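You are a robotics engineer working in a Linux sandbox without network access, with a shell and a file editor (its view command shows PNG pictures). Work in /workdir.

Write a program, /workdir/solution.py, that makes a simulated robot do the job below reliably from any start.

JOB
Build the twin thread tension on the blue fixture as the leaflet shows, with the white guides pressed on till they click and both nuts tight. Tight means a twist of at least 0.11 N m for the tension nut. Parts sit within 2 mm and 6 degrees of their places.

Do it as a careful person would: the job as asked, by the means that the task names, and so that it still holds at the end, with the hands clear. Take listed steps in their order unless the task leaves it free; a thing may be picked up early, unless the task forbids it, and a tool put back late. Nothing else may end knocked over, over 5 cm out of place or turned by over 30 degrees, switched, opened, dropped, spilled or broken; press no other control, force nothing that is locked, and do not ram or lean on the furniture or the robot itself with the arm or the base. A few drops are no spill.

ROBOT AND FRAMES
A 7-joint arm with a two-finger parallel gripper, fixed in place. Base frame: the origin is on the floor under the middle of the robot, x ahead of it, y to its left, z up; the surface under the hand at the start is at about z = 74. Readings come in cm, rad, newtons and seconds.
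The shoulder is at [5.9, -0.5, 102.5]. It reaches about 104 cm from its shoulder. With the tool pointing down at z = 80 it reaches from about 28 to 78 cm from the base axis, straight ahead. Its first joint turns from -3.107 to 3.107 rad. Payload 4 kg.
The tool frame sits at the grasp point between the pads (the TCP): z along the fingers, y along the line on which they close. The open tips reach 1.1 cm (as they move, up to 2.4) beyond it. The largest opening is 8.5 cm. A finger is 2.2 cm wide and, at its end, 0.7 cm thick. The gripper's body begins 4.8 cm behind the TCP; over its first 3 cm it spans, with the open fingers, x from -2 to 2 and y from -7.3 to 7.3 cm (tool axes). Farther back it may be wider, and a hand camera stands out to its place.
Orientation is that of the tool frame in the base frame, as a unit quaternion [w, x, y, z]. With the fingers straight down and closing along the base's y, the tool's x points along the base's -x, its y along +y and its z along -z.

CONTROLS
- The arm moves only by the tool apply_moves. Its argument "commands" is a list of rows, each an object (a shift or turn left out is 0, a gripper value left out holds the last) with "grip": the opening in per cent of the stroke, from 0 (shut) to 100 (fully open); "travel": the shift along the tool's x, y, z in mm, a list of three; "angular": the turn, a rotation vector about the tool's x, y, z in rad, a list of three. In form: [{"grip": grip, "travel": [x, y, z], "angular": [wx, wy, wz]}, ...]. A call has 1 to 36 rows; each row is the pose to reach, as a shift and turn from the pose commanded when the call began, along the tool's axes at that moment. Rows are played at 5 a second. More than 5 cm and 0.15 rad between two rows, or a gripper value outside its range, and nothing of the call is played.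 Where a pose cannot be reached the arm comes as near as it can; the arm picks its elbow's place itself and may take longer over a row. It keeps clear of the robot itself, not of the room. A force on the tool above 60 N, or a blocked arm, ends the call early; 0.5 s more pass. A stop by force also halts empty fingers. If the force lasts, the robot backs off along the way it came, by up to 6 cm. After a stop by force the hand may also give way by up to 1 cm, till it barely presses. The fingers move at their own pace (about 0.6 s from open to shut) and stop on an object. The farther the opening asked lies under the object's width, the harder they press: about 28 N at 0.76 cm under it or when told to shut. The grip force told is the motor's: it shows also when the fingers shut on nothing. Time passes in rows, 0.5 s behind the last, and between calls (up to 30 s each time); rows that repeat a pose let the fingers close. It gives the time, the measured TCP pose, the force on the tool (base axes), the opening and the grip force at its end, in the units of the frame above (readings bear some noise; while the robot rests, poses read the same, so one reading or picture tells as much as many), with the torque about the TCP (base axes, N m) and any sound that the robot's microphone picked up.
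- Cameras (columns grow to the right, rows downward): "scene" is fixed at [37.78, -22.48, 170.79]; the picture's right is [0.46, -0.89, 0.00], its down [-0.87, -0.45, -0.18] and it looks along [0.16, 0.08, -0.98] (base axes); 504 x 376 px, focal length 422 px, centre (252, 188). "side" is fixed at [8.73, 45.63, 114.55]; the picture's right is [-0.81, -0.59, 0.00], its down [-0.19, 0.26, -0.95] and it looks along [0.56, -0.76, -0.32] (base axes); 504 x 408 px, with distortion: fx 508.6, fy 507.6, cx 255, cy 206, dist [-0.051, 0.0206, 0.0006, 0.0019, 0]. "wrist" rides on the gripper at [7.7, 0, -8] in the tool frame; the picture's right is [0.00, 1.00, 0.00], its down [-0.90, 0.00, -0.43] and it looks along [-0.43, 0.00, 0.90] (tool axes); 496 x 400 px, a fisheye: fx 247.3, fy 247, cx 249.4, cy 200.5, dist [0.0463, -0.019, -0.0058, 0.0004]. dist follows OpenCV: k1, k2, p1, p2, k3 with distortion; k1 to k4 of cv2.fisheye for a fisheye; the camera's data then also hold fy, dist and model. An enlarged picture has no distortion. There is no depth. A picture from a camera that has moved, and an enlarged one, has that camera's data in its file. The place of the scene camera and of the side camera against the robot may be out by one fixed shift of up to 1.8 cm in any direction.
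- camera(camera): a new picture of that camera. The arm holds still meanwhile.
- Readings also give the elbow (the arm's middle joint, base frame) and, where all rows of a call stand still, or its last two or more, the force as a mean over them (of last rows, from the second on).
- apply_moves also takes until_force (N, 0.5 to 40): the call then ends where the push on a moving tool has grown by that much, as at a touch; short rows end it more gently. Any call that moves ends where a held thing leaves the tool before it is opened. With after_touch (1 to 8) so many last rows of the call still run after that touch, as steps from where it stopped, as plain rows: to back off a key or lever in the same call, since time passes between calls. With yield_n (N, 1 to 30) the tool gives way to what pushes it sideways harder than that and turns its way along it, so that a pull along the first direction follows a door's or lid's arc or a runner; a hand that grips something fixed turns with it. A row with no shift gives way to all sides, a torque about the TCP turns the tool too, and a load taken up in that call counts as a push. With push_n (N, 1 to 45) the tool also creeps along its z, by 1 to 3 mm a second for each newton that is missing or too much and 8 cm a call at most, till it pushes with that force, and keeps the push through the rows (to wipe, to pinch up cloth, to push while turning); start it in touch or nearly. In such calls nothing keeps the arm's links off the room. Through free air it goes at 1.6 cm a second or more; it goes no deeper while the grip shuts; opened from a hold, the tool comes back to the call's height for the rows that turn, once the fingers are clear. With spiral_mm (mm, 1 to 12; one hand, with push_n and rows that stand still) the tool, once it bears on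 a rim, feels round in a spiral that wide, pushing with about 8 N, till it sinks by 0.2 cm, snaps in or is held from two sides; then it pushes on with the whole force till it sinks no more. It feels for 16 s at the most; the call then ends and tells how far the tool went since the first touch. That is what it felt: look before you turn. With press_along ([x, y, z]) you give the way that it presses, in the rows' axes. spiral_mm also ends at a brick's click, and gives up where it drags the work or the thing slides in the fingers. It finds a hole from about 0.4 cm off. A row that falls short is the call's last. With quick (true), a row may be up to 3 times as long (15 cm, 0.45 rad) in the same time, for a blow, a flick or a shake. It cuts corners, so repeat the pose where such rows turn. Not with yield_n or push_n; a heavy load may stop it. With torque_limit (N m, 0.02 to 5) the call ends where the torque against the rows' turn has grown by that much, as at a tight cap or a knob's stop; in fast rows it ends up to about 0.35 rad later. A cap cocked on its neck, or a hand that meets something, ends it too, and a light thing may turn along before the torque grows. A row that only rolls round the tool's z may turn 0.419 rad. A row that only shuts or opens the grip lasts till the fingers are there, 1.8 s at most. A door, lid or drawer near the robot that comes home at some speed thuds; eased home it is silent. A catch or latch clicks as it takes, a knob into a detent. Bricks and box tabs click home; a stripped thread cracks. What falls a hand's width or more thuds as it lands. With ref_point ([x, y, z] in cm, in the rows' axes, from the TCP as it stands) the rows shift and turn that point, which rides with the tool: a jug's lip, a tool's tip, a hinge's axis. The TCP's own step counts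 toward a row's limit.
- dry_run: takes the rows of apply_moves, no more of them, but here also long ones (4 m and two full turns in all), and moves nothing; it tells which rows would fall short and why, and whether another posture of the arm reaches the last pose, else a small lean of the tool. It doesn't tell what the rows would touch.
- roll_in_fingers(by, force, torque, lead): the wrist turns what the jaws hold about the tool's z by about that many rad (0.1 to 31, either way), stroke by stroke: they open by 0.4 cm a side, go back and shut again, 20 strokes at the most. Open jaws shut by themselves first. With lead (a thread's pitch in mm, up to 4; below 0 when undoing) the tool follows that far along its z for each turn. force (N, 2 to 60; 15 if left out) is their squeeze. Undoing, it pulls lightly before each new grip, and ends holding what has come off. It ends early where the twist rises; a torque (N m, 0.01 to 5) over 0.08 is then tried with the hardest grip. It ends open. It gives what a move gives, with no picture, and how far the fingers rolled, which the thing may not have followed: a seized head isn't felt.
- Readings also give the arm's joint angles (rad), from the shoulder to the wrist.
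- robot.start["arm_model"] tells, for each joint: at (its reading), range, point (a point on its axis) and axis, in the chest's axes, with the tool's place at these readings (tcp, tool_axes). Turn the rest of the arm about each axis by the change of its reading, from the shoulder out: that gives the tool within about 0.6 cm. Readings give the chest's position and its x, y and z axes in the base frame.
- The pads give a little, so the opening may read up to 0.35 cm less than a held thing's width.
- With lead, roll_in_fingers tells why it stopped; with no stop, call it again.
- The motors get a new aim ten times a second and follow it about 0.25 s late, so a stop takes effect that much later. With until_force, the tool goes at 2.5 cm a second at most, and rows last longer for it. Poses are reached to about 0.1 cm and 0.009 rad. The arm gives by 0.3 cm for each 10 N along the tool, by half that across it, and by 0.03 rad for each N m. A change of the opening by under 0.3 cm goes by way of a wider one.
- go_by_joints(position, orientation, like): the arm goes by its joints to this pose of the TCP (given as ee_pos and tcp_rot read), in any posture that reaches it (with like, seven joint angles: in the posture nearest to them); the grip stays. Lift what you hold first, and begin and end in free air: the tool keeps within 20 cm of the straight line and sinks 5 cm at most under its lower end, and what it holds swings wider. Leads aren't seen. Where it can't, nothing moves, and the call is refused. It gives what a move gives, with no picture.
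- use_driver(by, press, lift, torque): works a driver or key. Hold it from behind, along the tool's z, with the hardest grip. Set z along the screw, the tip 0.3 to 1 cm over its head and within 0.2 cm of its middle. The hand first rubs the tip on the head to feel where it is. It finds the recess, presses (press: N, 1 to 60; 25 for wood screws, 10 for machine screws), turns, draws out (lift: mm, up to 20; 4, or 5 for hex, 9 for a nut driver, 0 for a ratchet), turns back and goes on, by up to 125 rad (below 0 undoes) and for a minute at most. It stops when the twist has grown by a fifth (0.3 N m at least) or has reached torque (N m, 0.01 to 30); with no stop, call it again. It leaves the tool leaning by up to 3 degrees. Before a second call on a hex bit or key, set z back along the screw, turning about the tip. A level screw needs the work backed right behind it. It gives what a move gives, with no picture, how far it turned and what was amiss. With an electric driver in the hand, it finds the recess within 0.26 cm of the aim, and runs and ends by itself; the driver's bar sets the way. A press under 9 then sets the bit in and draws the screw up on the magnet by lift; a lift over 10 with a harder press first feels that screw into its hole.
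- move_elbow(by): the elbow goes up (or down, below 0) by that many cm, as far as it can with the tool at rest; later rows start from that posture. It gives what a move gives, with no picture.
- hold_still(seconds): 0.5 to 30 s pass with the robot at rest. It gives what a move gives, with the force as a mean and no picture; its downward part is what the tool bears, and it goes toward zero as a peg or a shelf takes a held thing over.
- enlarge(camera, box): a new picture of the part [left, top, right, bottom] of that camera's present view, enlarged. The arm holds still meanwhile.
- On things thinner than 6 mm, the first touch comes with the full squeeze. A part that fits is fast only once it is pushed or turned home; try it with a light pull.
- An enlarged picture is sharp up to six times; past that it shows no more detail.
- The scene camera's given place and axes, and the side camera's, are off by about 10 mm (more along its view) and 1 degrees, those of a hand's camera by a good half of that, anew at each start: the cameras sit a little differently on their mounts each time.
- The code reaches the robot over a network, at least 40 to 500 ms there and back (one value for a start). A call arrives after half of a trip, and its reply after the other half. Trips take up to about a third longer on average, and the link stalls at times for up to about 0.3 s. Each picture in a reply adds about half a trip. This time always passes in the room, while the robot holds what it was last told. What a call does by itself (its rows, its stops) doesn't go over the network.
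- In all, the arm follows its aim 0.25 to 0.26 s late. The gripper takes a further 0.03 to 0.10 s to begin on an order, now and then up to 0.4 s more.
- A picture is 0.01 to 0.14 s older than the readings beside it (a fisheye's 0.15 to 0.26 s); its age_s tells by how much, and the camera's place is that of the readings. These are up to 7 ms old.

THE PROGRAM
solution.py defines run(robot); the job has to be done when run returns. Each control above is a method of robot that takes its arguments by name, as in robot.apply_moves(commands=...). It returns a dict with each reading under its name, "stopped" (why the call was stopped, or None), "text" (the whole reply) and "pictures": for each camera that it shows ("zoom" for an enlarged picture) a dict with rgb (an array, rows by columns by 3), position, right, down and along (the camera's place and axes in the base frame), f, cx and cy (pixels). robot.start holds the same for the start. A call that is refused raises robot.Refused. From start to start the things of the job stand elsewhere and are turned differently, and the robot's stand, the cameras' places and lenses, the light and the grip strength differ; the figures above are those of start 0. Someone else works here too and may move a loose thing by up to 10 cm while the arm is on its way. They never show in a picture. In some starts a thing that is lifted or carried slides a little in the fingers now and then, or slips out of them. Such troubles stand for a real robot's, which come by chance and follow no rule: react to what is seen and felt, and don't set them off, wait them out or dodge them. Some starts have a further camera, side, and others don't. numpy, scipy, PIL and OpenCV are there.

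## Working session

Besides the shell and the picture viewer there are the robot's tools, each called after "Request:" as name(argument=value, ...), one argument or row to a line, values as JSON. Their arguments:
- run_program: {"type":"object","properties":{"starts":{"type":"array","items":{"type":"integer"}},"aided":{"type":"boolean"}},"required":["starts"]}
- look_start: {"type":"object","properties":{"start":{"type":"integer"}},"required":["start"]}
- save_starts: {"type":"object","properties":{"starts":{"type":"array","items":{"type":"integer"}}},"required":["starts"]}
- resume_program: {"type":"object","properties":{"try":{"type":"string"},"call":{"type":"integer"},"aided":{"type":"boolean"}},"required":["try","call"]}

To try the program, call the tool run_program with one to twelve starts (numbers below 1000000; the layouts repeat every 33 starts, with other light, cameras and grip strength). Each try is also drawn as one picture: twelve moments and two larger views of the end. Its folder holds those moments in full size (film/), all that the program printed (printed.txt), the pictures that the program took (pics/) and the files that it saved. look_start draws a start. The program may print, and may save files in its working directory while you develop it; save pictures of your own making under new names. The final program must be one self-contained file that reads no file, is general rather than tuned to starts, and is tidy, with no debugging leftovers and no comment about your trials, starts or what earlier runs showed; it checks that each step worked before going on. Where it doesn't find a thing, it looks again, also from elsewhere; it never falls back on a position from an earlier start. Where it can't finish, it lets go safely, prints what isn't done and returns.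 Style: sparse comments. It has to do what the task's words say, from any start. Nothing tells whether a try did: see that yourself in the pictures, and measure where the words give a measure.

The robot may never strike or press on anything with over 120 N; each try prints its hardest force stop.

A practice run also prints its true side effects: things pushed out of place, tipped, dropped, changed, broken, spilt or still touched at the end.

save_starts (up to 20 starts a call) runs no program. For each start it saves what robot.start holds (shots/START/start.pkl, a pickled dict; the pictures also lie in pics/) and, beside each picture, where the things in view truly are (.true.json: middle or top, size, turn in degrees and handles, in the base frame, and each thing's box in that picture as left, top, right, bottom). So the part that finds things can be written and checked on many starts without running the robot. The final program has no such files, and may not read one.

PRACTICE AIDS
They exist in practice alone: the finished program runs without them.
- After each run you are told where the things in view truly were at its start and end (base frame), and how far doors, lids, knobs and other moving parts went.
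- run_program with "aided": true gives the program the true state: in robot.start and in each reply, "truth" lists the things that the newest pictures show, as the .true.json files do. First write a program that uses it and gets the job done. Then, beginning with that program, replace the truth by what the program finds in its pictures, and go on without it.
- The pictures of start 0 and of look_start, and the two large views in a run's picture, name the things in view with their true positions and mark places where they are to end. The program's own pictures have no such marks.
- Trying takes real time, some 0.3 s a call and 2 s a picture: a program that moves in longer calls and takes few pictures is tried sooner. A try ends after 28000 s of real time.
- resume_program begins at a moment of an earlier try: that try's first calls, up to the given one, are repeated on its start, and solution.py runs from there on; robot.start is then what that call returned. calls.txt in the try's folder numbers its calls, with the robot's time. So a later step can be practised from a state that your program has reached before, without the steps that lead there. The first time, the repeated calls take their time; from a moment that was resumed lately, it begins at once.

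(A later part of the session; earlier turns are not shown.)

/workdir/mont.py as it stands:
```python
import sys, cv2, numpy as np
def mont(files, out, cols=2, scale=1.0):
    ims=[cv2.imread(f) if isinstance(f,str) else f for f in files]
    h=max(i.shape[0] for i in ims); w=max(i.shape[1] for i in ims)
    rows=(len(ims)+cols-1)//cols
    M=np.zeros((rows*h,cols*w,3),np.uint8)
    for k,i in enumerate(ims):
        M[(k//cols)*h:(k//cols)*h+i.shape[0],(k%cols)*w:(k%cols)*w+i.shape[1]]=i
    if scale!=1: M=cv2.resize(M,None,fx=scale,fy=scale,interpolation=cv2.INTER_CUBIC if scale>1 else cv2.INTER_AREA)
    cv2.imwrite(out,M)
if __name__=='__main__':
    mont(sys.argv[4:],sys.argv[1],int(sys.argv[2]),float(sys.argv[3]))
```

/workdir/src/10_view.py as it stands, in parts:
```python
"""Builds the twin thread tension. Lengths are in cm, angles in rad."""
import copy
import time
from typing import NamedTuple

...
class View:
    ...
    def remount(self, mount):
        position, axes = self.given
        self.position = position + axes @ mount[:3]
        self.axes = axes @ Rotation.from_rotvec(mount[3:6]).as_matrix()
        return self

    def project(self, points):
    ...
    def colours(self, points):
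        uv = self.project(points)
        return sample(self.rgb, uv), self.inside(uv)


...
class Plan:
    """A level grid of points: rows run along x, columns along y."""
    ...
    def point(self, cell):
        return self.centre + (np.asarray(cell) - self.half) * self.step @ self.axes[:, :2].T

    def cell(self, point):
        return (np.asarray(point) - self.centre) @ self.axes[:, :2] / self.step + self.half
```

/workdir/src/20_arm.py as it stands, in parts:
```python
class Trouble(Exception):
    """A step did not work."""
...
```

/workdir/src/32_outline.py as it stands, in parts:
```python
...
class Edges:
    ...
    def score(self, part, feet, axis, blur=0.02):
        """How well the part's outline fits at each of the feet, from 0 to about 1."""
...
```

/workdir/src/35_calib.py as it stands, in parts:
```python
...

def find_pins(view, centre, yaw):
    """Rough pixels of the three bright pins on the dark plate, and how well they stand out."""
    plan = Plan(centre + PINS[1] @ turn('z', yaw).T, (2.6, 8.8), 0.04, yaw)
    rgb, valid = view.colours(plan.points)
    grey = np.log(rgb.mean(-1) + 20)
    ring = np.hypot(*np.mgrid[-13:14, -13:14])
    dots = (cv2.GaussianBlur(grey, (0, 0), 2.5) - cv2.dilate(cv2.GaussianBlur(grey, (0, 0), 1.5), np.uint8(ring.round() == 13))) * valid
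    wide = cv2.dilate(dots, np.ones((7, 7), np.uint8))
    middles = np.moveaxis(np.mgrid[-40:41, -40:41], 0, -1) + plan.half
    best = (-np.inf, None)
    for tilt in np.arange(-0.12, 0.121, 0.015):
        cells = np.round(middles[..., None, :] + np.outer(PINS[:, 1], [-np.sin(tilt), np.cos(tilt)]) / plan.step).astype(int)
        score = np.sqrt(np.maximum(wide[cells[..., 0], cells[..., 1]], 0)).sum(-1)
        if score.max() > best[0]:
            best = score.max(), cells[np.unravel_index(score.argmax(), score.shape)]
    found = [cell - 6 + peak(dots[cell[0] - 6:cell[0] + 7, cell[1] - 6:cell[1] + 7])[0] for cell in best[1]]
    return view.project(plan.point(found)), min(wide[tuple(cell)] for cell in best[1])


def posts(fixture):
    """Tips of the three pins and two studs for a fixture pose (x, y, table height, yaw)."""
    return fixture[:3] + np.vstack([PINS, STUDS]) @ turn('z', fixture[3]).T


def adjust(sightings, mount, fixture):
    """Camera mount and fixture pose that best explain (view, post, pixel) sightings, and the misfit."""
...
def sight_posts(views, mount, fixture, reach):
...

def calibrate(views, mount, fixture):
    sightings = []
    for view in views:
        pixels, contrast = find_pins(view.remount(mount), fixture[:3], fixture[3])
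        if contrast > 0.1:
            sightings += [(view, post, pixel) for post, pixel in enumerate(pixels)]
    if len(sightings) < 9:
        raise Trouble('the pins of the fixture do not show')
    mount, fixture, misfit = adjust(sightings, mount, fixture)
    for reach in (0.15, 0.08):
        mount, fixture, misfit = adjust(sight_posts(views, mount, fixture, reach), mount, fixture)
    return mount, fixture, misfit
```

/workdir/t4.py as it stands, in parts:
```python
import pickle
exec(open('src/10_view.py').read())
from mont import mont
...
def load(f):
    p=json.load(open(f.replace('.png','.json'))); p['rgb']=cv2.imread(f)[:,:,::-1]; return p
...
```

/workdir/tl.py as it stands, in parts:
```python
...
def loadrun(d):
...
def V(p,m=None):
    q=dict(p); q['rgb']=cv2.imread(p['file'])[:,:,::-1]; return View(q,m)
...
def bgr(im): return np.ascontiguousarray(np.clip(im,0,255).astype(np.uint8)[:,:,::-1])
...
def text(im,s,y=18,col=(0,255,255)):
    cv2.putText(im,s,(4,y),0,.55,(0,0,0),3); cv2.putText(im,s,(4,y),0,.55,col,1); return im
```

```bash
cd /workdir; cat > t10.py <<'EOF'
exec(open('tl.py').read())
def pose(r): return np.array(r['ee_pos']),Rotation.from_quat(np.roll(r['tcp_rot'],-1)).as_matrix()
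for s in (7,4):
    L=loadrun(f'runs/010_start{s}')
    p,R=pose(L[0][2]); cam=R.T@(L[0][2]['pictures']['wrist']['position']-p); print(cam)
    out=''
    for n,a,r in L[1:70]:
        if n=='mark': continue
        if 'ee_pos' in r:
            q,R=pose(r)
            out+=(f'\n{n[:5]} t={r["time_s"]}' if n!='hold_still' else f' hold{np.round((q-p)*10,1)}'); p=q
        else:
            pic=list(r['pictures'].values())[0]; out+=f' pic{np.round((pic["position"]-p-R@cam)*10,1)}'
    print(out)
EOF
python3 t10.py
```

```text
[ 7.684  0.01  -7.965]

go_by t=3.1 pic[-0.8  0.3  0. ] hold[-0.1  0.3 -0.1] pic[-0.6 -0.   0. ] hold[0.  0.  0.1] pic[-0.6 -0.  -0.1] hold[ 0.   0.  -0.1]
apply t=11.4 pic[-0.3  0.4 -0.4] hold[-0.1  0.1 -0.2] pic[-0.3  0.3 -0.3] hold[ 0.   0.  -0.1] pic[-0.3  0.3 -0.2] hold[0. 0. 0.]
apply t=18.1 pic[-0.3 -0.1 -0.2] hold[ 0.1  0.  -0.2] pic[-0.4 -0.1 -0.1] hold[0. 0. 0.] pic[-0.3 -0.1 -0.1] hold[0. 0. 0.]
apply t=25.2 pic[-0.4 -0.3  0.3] hold[-0.1 -0.1  0.3] pic[-0.3 -0.   0.1] hold[0. 0. 0.] pic[-0.3 -0.   0.1] hold[0. 0. 0.]
apply t=31.5 pic[-0.4  0.1 -0.2] hold[ 0.2  0.  -0.4] pic[-0.7  0.1  0. ] hold[0. 0. 0.] pic[-0.7  0.1  0. ] hold[0. 0. 0.]
apply t=37.5 pic[-0.5 -0.  -0. ] hold[0.  0.1 0. ] pic[-0.5 -0.1 -0.1] hold[ 0.  -0.1  0. ] pic[-0.5 -0.  -0.1] hold[0.  0.1 0. ]
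apply t=43.4 pic[-0.8 -0.2  0.3] hold[-0.1 -0.2  0.4] pic[-0.6 -0.1  0. ] hold[ 0.  -0.1  0. ] pic[-0.6 -0.   0. ] hold[ 0.   0.1 -0.1]
apply t=49.3 pic[-0.3  0.1 -0. ] hold[ 0.  -0.1  0.1] pic[-0.5  0.1 -0.3] hold[0. 0. 0.] pic[-0.5  0.1 -0.3] hold[0. 0. 0.]
apply t=55.2 pic[-0.5 -0.3  0.1] hold[ 0.  -0.2  0.2]
[ 7.7   0.   -7.97]

go_by t=3.5 pic[-0.3  0.2  0. ] hold[-0.1  0.5  0.1] pic[-0.2 -0.2 -0.1]
apply t=9.0 pic[-0.3 -0.1  0.3] hold[-0.1  0.1  0.3] pic[-0.2 -0.1  0.1]
apply t=12.8 pic[-0.4 -0.  -0. ] hold[-0.1 -0.2  0. ] pic[-0.3  0.1 -0. ]
apply t=17.0 pic[ 0.2 -0.1  0.2]
apply t=18.9 pic[ 0.1 -0.3 -0.2] hold[ 0.1  0.  -0.2] pic[-0.1 -0.3 -0.4] hold[0.  0.  0.1] pic[-0.1 -0.3 -0.4] hold[0. 0. 0.]
apply t=24.6 pic[-0.1 -0.4  0.1] hold[0.  0.1 0.4] pic[-0.1 -0.2 -0.3] hold[0. 0. 0.] pic[-0.1 -0.2 -0.3] hold[0. 0. 0.]
apply t=30.1 pic[-0.3 -0.5  0.3] hold[-0.1 -0.4  0.3] pic[-0.1 -0.4  0.1] hold[-0.1  0.1  0. ] pic[ 0.  -0.5  0.1] hold[ 0.  -0.1  0. ]
apply t=35.7 pic[-0.2 -0.4 -0.3] hold[ 0.1 -0.2 -0.3] pic[-0.3 -0.  -0.3] hold[0.  0.  0.1] pic[-0.3 -0.  -0.4] hold[0. 0. 0.]
apply t=41.1 pic[-0.  -0.4  0.2] hold[ 0.  -0.1  0.4] pic[ 0.1 -0.4  0. ] hold[ 0.   0.  -0.1] pic[ 0.1 -0.4  0.1] hold[0. 0. 0.]
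apply t=46.6 pic[-0.  -0.4  0.1] hold[0. 0. 0.] pic[-0.  -0.5  0.1] hold[0. 0. 0.] pic[-0.  -0.5  0.1] hold[0. 0. 0.]
apply t=52.1
apply t=53.8
```

```bash
cd /workdir; cat > t10.py <<'EOF'
exec(open('tl.py').read())
def pose(r): return np.array(r['ee_pos']),Rotation.from_quat(np.roll(r['tcp_rot'],-1)).as_matrix()
for s in range(12):
    L=loadrun(f'runs/010_start{s}')
    rows=[];cur=None; first=[]
    for n,a,r in L:
        if n=='mark': continue
        if 'ee_pos' in r:
            p,R=pose(r)
            if n not in('hold_still','start') and cur is not None: rows.append(cur); cur=None
            if n=='hold_still' and pn=='move': first.append(np.linalg.norm(p-pp))
            pn='hold' if n=='hold_still' else 'move'; pp=p
        if r.get('pictures'):
            pic=r['pictures'].get('wrist') or r['pictures']['zoom']
            A=np.array([pic['right'],pic['down'],pic['along']]).T
            cur=np.r_[R.T@(pic['position']-p),Rotation.from_matrix(R.T@A@np.array([[0,1,0],[-.9026,0,-.4305],[-.4305,0,.9026]])).as_rotvec()*100]
    rows=np.array(rows)
    print(s,'start',rows[0],'mean',rows[1:].mean(0),'sd',rows[1:].std(0),'creep',np.round(first,2))
    if s==7: print(rows)
EOF
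python3 t10.py
```

```text
0 start [ 7.68  -0.03  -7.96  -0.169  0.219  0.099] mean [ 7.683 -0.019 -7.96  -0.116  0.171  0.008] sd [0.02  0.013 0.017 0.098 0.132 0.081] creep [0.05 0.03 0.01 0.04 0.02 0.12 0.02 0.02 0.06 0.09]
1 start [ 7.7   -0.01  -7.95  -0.171 -0.201 -0.081] mean [ 7.708 -0.014 -7.967 -0.086 -0.198 -0.067] sd [0.013 0.02  0.013 0.115 0.073 0.092] creep [0.01 0.03 0.05 0.03 0.03 0.04 0.03 0.05 0.05]
2 start [ 7.7    0.03  -7.97  -0.     0.045 -0.047] mean [ 7.702  0.031 -7.974  0.065  0.089 -0.046] sd [0.019 0.012 0.016 0.075 0.083 0.113] creep [0.04 0.08 0.02 0.03 0.04 0.04 0.05 0.1 ]
3 start [ 7.66  -0.02  -7.94  -0.028  0.022  0.031] mean [ 7.672 -0.016 -7.956 -0.065 -0.024 -0.003] sd [0.017 0.009 0.017 0.085 0.104 0.077] creep [0.04 0.02 0.05 0.02 0.05 0.01 0.04 0.05 0.05 0.07]
4 start [ 7.7    0.    -7.97  -0.068 -0.018  0.069] mean [ 7.701 -0.027 -7.964 -0.041  0.04   0.02 ] sd [0.022 0.012 0.022 0.085 0.077 0.067] creep [0.05 0.03 0.02 0.02 0.04 0.05 0.04 0.04 0.   0.04 0.05]
5 start [ 7.65   0.    -7.98   0.127 -0.005  0.159] mean [ 7.669  0.018 -7.957  0.085 -0.082  0.131] sd [0.024 0.022 0.018 0.102 0.092 0.062] creep [0.05 0.03 0.03 0.   0.03 0.03 0.04 0.03 0.04]
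6 start [ 7.67  -0.005 -7.95   0.054  0.018 -0.177] mean [ 7.67   0.013 -7.961  0.059 -0.017 -0.061] sd [0.021 0.018 0.02  0.092 0.073 0.087] creep [0.03 0.03 0.03 0.02 0.04 0.03 0.04 0.05 0.1 ]
7 start [ 7.684  0.01  -7.965 -0.034  0.03  -0.129] mean [ 7.727  0.016 -7.962 -0.073 -0.093 -0.126] sd [0.021 0.014 0.011 0.068 0.085 0.065] creep [0.03 0.02 0.02 0.03 0.04 0.01 0.05 0.01 0.03 0.02 0.1  0.05]
[[ 7.684  0.01  -7.965 -0.034  0.03  -0.129]
 [ 7.747 -0.002 -7.97  -0.103 -0.01  -0.101]
 [ 7.67   0.049 -7.944 -0.026 -0.129 -0.137]
 [ 7.717  0.011 -7.969 -0.1   -0.202 -0.058]
 [ 7.719  0.01  -7.967 -0.106 -0.148 -0.137]
 [ 7.751  0.006 -7.97   0.03  -0.159 -0.237]
 [ 7.731  0.004 -7.951 -0.071  0.013 -0.087]
 [ 7.741  0.006 -7.97  -0.203 -0.014 -0.179]
 [ 7.733  0.019 -7.939 -0.149 -0.191 -0.111]
 [ 7.734  0.02  -7.965  0.021 -0.162 -0.016]
 [ 7.728  0.02  -7.975 -0.081  0.049 -0.096]
 [ 7.731  0.035 -7.966 -0.013 -0.068 -0.231]]
8 start [ 7.67  -0.01  -7.96   0.131  0.107  0.162] mean [ 7.665  0.011 -7.973  0.123  0.053  0.18 ] sd [0.02  0.015 0.019 0.094 0.099 0.077] creep [0.09 0.02 0.05 0.04 0.03 0.04 0.01 0.03 0.06 0.01]
9 start [ 7.664  0.005 -7.985 -0.003  0.187 -0.07 ] mean [ 7.693  0.025 -7.976  0.05   0.044  0.015] sd [0.018 0.007 0.016 0.045 0.082 0.091] creep [0.02 0.02 0.04 0.04 0.05 0.04 0.04 0.01 0.02 0.08]
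10 start [ 7.684  0.01  -7.965  0.04   0.209 -0.059] mean [ 7.693  0.02  -7.955 -0.009  0.109 -0.056] sd [0.024 0.015 0.014 0.066 0.091 0.078] creep [0.02 0.03 0.02 0.01 0.05 0.04 0.04 0.04 0.03 0.08]
11 start [ 7.67   0.03  -7.97  -0.109 -0.045  0.159] mean [ 7.681  0.005 -7.966 -0.074 -0.066  0.083] sd [0.017 0.022 0.013 0.08  0.101 0.079] creep [0.06 0.04 0.01 0.02 0.01 0.04 0.02 0.04 0.03 0.02 0.01]
```

```bash
cd /workdir; cat >> tl.py <<'EOF'
def marked(L):
    out=[]
    for n,a,r in L[1:]:
        if n=='mark': out.append([a,None])
        elif r.get('pictures') and out: out[-1][1]=list(r['pictures'].values())[0]
    return out
EOF
cat > t11.py <<'EOF'
exec(open('tl.py').read())
res={}; ims=[]
for s in range(12):
    M=marked(loadrun(f'runs/010_start{s}'))
    F=[a for a,p in M if a[0]=='F'][0]
    cal=[V(p) for a,p in M if a[0]=='cal']; post=[V(p) for a,p in M if a[0]=='post']
    t=time.time()
    m,fx,mis=calibrate(cal,np.zeros(6),np.r_[F[1][:2],74,F[2]])
    m2,fx2=m,fx
    for reach in (.2,.08):
        S=sight_posts(cal+post,m2,fx2,reach); m2,fx2,mis2=adjust(S,m2,fx2)
    T=posts(fx2)
    err=[np.linalg.norm((v.remount(m2).project(T[k])-px)/v.focal*np.linalg.norm(T[k]-v.position)) for v,k,px in S]
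    print(s,m2,fx2,'n',len(S),'mis %.3f %.3f max %.3f'%(mis,mis2,max(err)),'d',np.abs(posts(fx)-T).max(0),round(time.time()-t,1))
    res[s]=m2,fx2
    if s in(3,7):
        for v in cal+post[:2]:
            im=bgr(v.rgb)
            for u in v.project(T): cv2.circle(im,tuple(int(round(x)) for x in u),9,(0,255,0),1)
            ims.append(im)
pickle.dump(res,open('tmp/cal010.pkl','wb')); mont(ims,'tmp/a.png',6,.6)
EOF
python3 t11.py
```

```text
0 [ 0.345 -0.377  0.464 -0.006  0.001 -0.003] [ 56.286 -15.01   73.968  -0.002] n 29 mis 0.007 0.010 max 0.046 d [0.01  0.01  0.001] 1.8
1 [-0.12  -0.365 -0.329  0.014  0.004  0.001] [ 56.349 -10.002  74.051   0.002] n 29 mis 0.012 0.008 max 0.078 d [0.04  0.024 0.006] 2.0
2 [-0.095  0.04  -0.787  0.006 -0.013 -0.001] [61.304 -9.989 74.028  0.001] n 26 mis 0.010 0.009 max 0.045 d [0.053 0.02  0.009] 1.6
3 [-0.061 -0.31  -0.283  0.003 -0.005 -0.005] [ 56.353 -20.019  73.994  -0.002] n 29 mis 0.009 0.008 max 0.045 d [0.017 0.008 0.005] 1.6
4 [-0.048  0.276  0.017 -0.002 -0.015 -0.002] [56.303 -5.023 73.971 -0.002] n 27 mis 0.006 0.008 max 0.083 d [0.106 0.026 0.003] 1.8
5 [ 0.059  0.244 -0.605  0.002  0.005  0.008] [ 56.35  -10.04   74.009   0.001] n 26 mis 0.012 0.008 max 0.049 d [0.05  0.013 0.   ] 1.7
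6 [ 0.462  0.216 -0.302  0.008  0.004 -0.005] [ 61.332 -15.034  74.071   0.002] n 27 mis 0.012 0.010 max 0.049 d [0.034 0.01  0.001] 1.6
7 [-0.241  0.513  0.515  0.005 -0.011 -0.001] [ 56.288 -19.955  73.986  -0.001] n 29 mis 0.006 0.007 max 0.038 d [0.011 0.006 0.003] 1.7
8 [-0.043  0.379  0.128 -0.009 -0.001 -0.005] [56.311  0.01  73.989 -0.001] n 26 mis 0.010 0.013 max 0.051 d [0.067 0.018 0.001] 1.6
9 [-0.821  0.204 -0.019  0.005 -0.002 -0.002] [56.318 -4.975 73.985  0.001] n 26 mis 0.006 0.006 max 0.030 d [0.03  0.007 0.001] 1.7Traceback (most recent call last):
  File "/workdir/t11.py", line 8, in <module>
    m,fx,mis=calibrate(cal,np.zeros(6),np.r_[F[1][:2],74,F[2]])
             ~~~~~~~~~^^^^^^^^^^^^^^^^^^^^^^^^^^^^^^^^^^^^^^^^^
  File "<string>", line 84, in calibrate
Trouble: the pins of the fixture do not show
```

View /workdir/tmp/a.png

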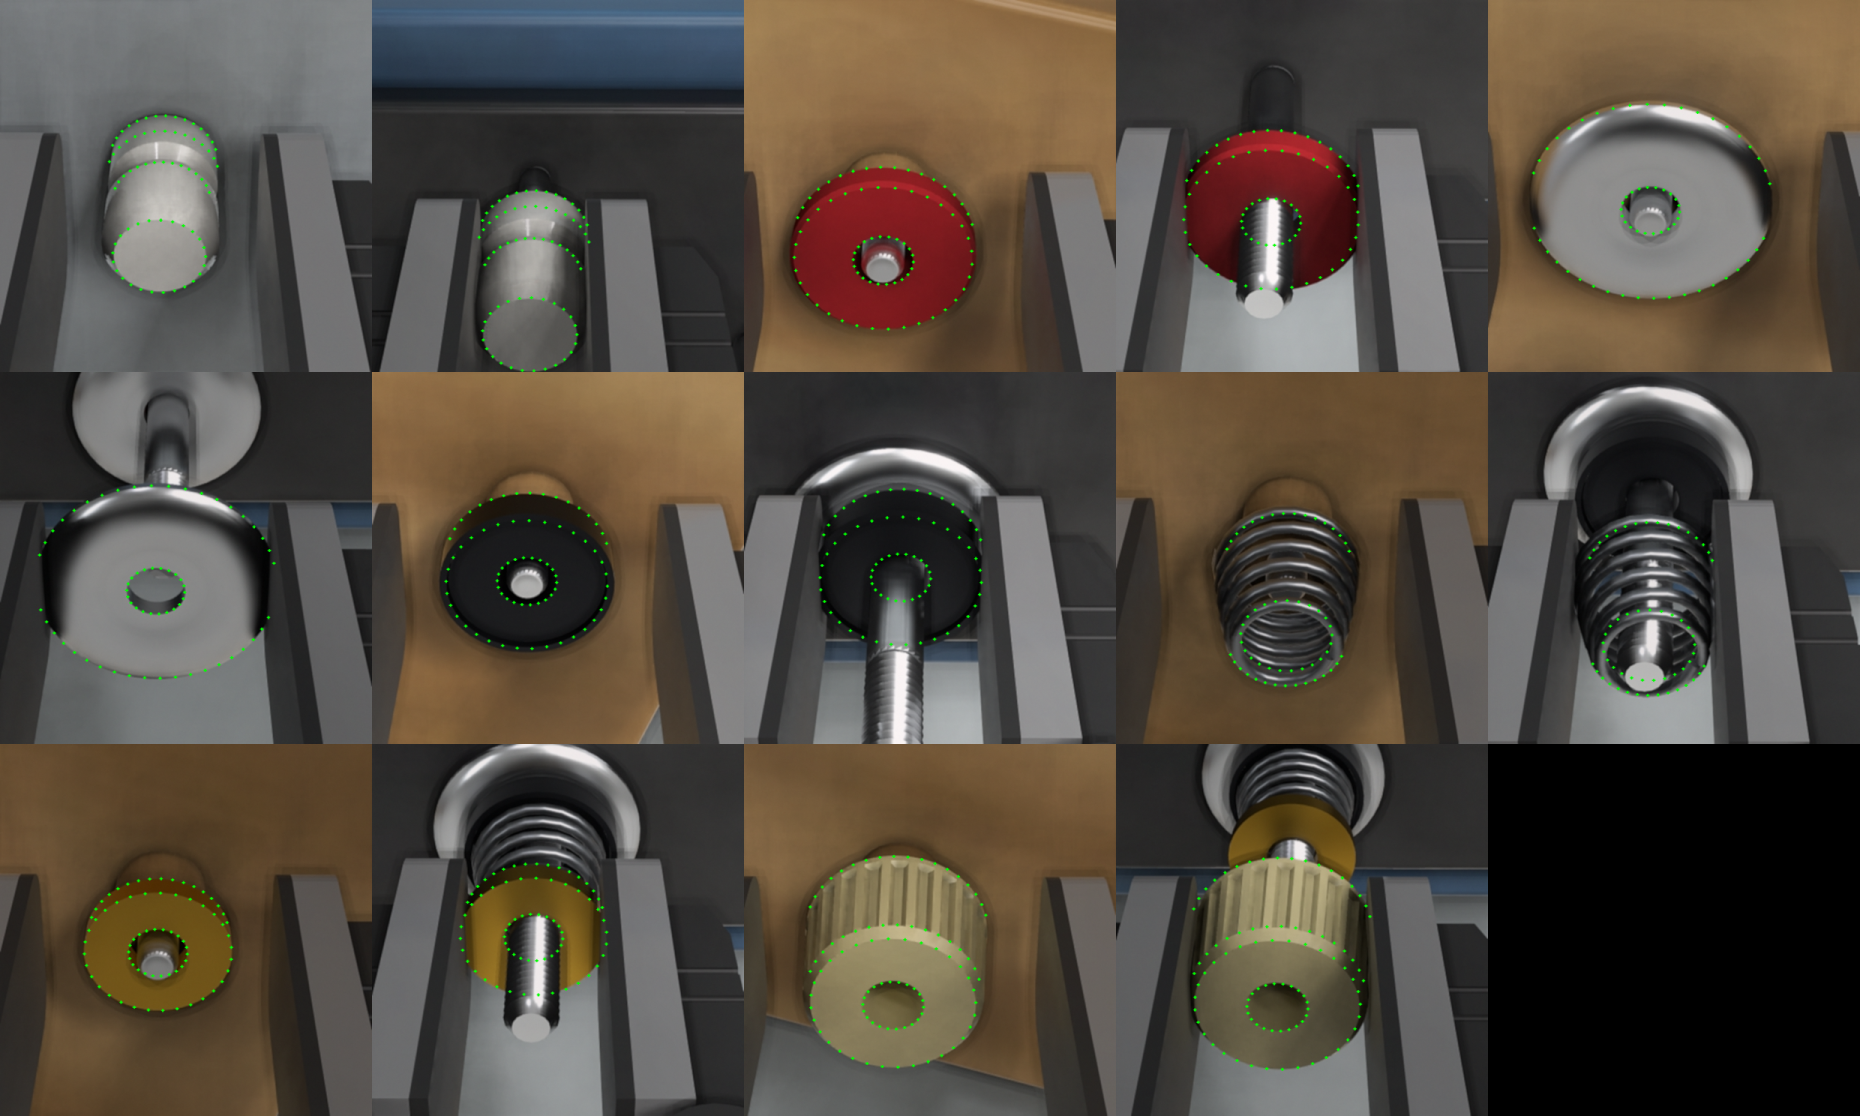

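```bash
cd /workdir; cat > t12.py <<'EOF'
exec(open('tl.py').read())
ims=[]
for s in (10,11):
    M=marked(loadrun(f'runs/010_start{s}'))
    F=[a for a,p in M if a[0]=='F'][0]; print(F)
    for a,p in M:
        if a[0]=='cal':
            v=V(p); px,c=find_pins(v,np.r_[F[1][:2],74],F[2]); im=bgr(v.rgb)
            for u in px: cv2.circle(im,tuple(int(round(x)) for x in u),9,(0,255,0),1)
            for u in v.project(posts(np.r_[F[1][:2],74,F[2]])): cv2.circle(im,tuple(int(round(x)) for x in u),5,(0,0,255),1)
            ims.append(text(im,'%.2f'%c))
mont(ims,'tmp/a.png',4,.7)
EOF
python3 t12.py
```

```text
('F', array([ 55.49, -10.37,  77.1 ]), np.float64(0.0))
('F', array([ 56.91, -14.44,  77.1 ]), np.float64(0.0))
```

View /workdir/tmp/a.png

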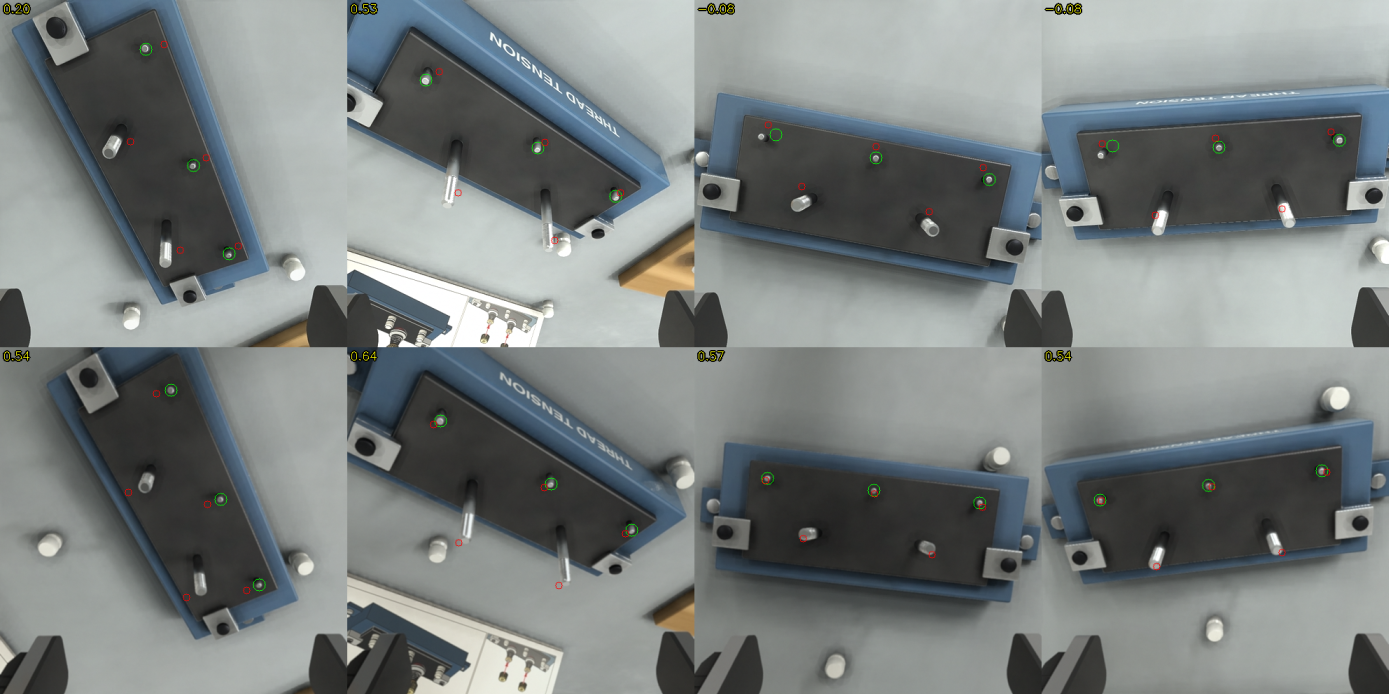

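```bash
cd /workdir; python3 - <<'EOF'
s=open('src/35_calib.py').read()
a=s.index('def find_pins'); b=s.index('def posts')
s=s[:a]+'''def find_pins(view, fixture):
    """Rough pixels of the three bright pins in a row on the dark plate, or None."""
    plan = Plan(posts(fixture)[1], (2.8, 9.0), 0.04, fixture[3])
    rgb, valid = view.colours(plan.points)
    grey = np.log(rgb.mean(-1) + 20)
    ring = np.uint8(np.hypot(*np.mgrid[-13:14, -13:14]).round() == 13)
    dots = (cv2.GaussianBlur(grey, (0, 0), 2.5) - cv2.dilate(cv2.GaussianBlur(grey, (0, 0), 1.5), ring)) * valid
    spots = sorted(summits(dots, plan, 0.5, 0.08)[:10], key=lambda spot: plan.cell(spot[1])[1])
    best = (0.0, None)
    for trio in itertools.combinations(spots, 3):
        contrasts, (first, middle, last) = zip(*trio)
        even = np.linalg.norm(first + last - 2 * middle) < 0.8 and abs((last - first) @ plan.axes[:, 1] - 12.4) < 1.8
        if even and min(contrasts) > best[0]:
            best = min(contrasts), view.project([first, middle, last])
    return best[1]


'''+s[b:]
a=s.index('def calibrate')
s=s[:a]+'''def sight_pins(views, mount, fixture):
    found = [(view, find_pins(view.remount(mount), fixture)) for view in views]
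    return [(view, post, pixel) for view, pixels in found if pixels is not None for post, pixel in enumerate(pixels)]


def refine(views, mount, fixture):
    for reach in (0.2, 0.08):
        sightings = sight_posts(views, mount, fixture, reach)
        if len(sightings) < 2 * len(views):
            raise Trouble('the pins and studs of the fixture do not show')
        mount, fixture, misfit = adjust(sightings, mount, fixture)
    return mount, fixture, misfit
'''
open('src/35_calib.py','w').write(s)
s=open('src/10_view.py').read()
s=s.replace('import copy\n','import copy\nimport itertools\n')
s+='''

def summits(score, plan, apart, least):
    """The (value, point) of a map's local maxima, best first."""
    size = 2 * int(apart / plan.step) + 1
    cells = np.argwhere((score >= cv2.dilate(score, np.ones((size, size), np.uint8))) & (score > least))
    return sorted(((score[tuple(cell)], plan.point(cell)) for cell in cells), key=lambda top: -top[0])
'''
open('src/10_view.py','w').write(s)
s=open('t11.py').read()
s=s.replace("m,fx,mis=calibrate(cal,np.zeros(6),np.r_[F[1][:2],74,F[2]])","fx=np.r_[F[1][:2],74,F[2]]; S=sight_pins(cal,np.zeros(6),fx); print(len(S),end=' '); m,fx,_=adjust(S,np.zeros(6),fx); m,fx,mis=refine(cal,m,fx)")
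open('t11.py','w').write(s)
EOF
python3 t11.py
cat > t13.py <<'EOF'
exec(open('tl.py').read())
res=pickle.load(open('tmp/cal010.pkl','rb')); ims=[]
for s in range(12):
    M=marked(loadrun(f'runs/010_start{s}')); m,fx=res[s]
    vs=[V(p,m) for a,p in M if a[0]=='over']
    plan=Plan(fx[:3]+[6,0,0],(28,45),.2)
    for v in vs[:2]:
        rgb,ok=v.colours(plan.points); ims.append(bgr(rgb*ok[...,None])[::-1,::-1])
mont(ims,'tmp/a.png',4,1)
EOF
python3 t13.py
```

```text
12 0 [ 0.346 -0.377  0.464 -0.006  0.001 -0.003] [ 56.286 -15.01   73.968  -0.002] n 29 mis 0.008 0.010 max 0.046 d [0.008 0.008 0.002] 1.7
12 1 [-0.12  -0.364 -0.329  0.014  0.004  0.001] [ 56.349 -10.002  74.051   0.002] n 29 mis 0.012 0.008 max 0.078 d [0.038 0.023 0.006] 1.8
12 2 [-0.096  0.042 -0.787  0.006 -0.013 -0.002] [61.304 -9.99  74.028  0.001] n 26 mis 0.010 0.009 max 0.045 d [0.054 0.019 0.008] 1.6
12 3 [-0.06  -0.309 -0.283  0.003 -0.005 -0.005] [ 56.353 -20.019  73.994  -0.002] n 29 mis 0.009 0.008 max 0.045 d [0.02  0.009 0.007] 1.6
12 4 [-0.048  0.276  0.017 -0.002 -0.015 -0.002] [56.303 -5.023 73.971 -0.002] n 27 mis 0.006 0.008 max 0.082 d [0.106 0.026 0.003] 1.7
12 5 [ 0.058  0.243 -0.604  0.002  0.005  0.008] [ 56.35  -10.04   74.008   0.001] n 26 mis 0.012 0.008 max 0.049 d [0.01  0.004 0.001] 1.5
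12 6 [ 0.462  0.216 -0.302  0.008  0.004 -0.005] [ 61.332 -15.034  74.071   0.002] n 27 mis 0.012 0.011 max 0.050 d [0.035 0.01  0.001] 1.7
12 7 [-0.242  0.513  0.514  0.005 -0.011 -0.001] [ 56.288 -19.955  73.986  -0.001] n 29 mis 0.006 0.007 max 0.038 d [0.011 0.007 0.002] 1.8
12 8 [-0.043  0.379  0.128 -0.009 -0.001 -0.005] [56.311  0.011 73.989 -0.001] n 26 mis 0.010 0.013 max 0.051 d [0.068 0.018 0.001] 1.7
12 9 [-0.821  0.204 -0.019  0.005 -0.002 -0.002] [56.318 -4.975 73.985  0.001] n 26 mis 0.007 0.006 max 0.029 d [0.03  0.007 0.001] 1.7
12 10 [ 0.232 -0.252  1.168 -0.012 -0.002  0.013] [ 56.273 -10.004  73.951  -0.001] n 29 mis 0.007 0.006 max 0.029 d [0.01  0.002 0.   ] 1.7
12 11 [-0.32  -0.229 -0.5    0.009 -0.007  0.006] [ 56.319 -15.004  74.043   0.001] n 29 mis 0.009 0.009 max 0.039 d [0.016 0.01  0.007] 1.7
```

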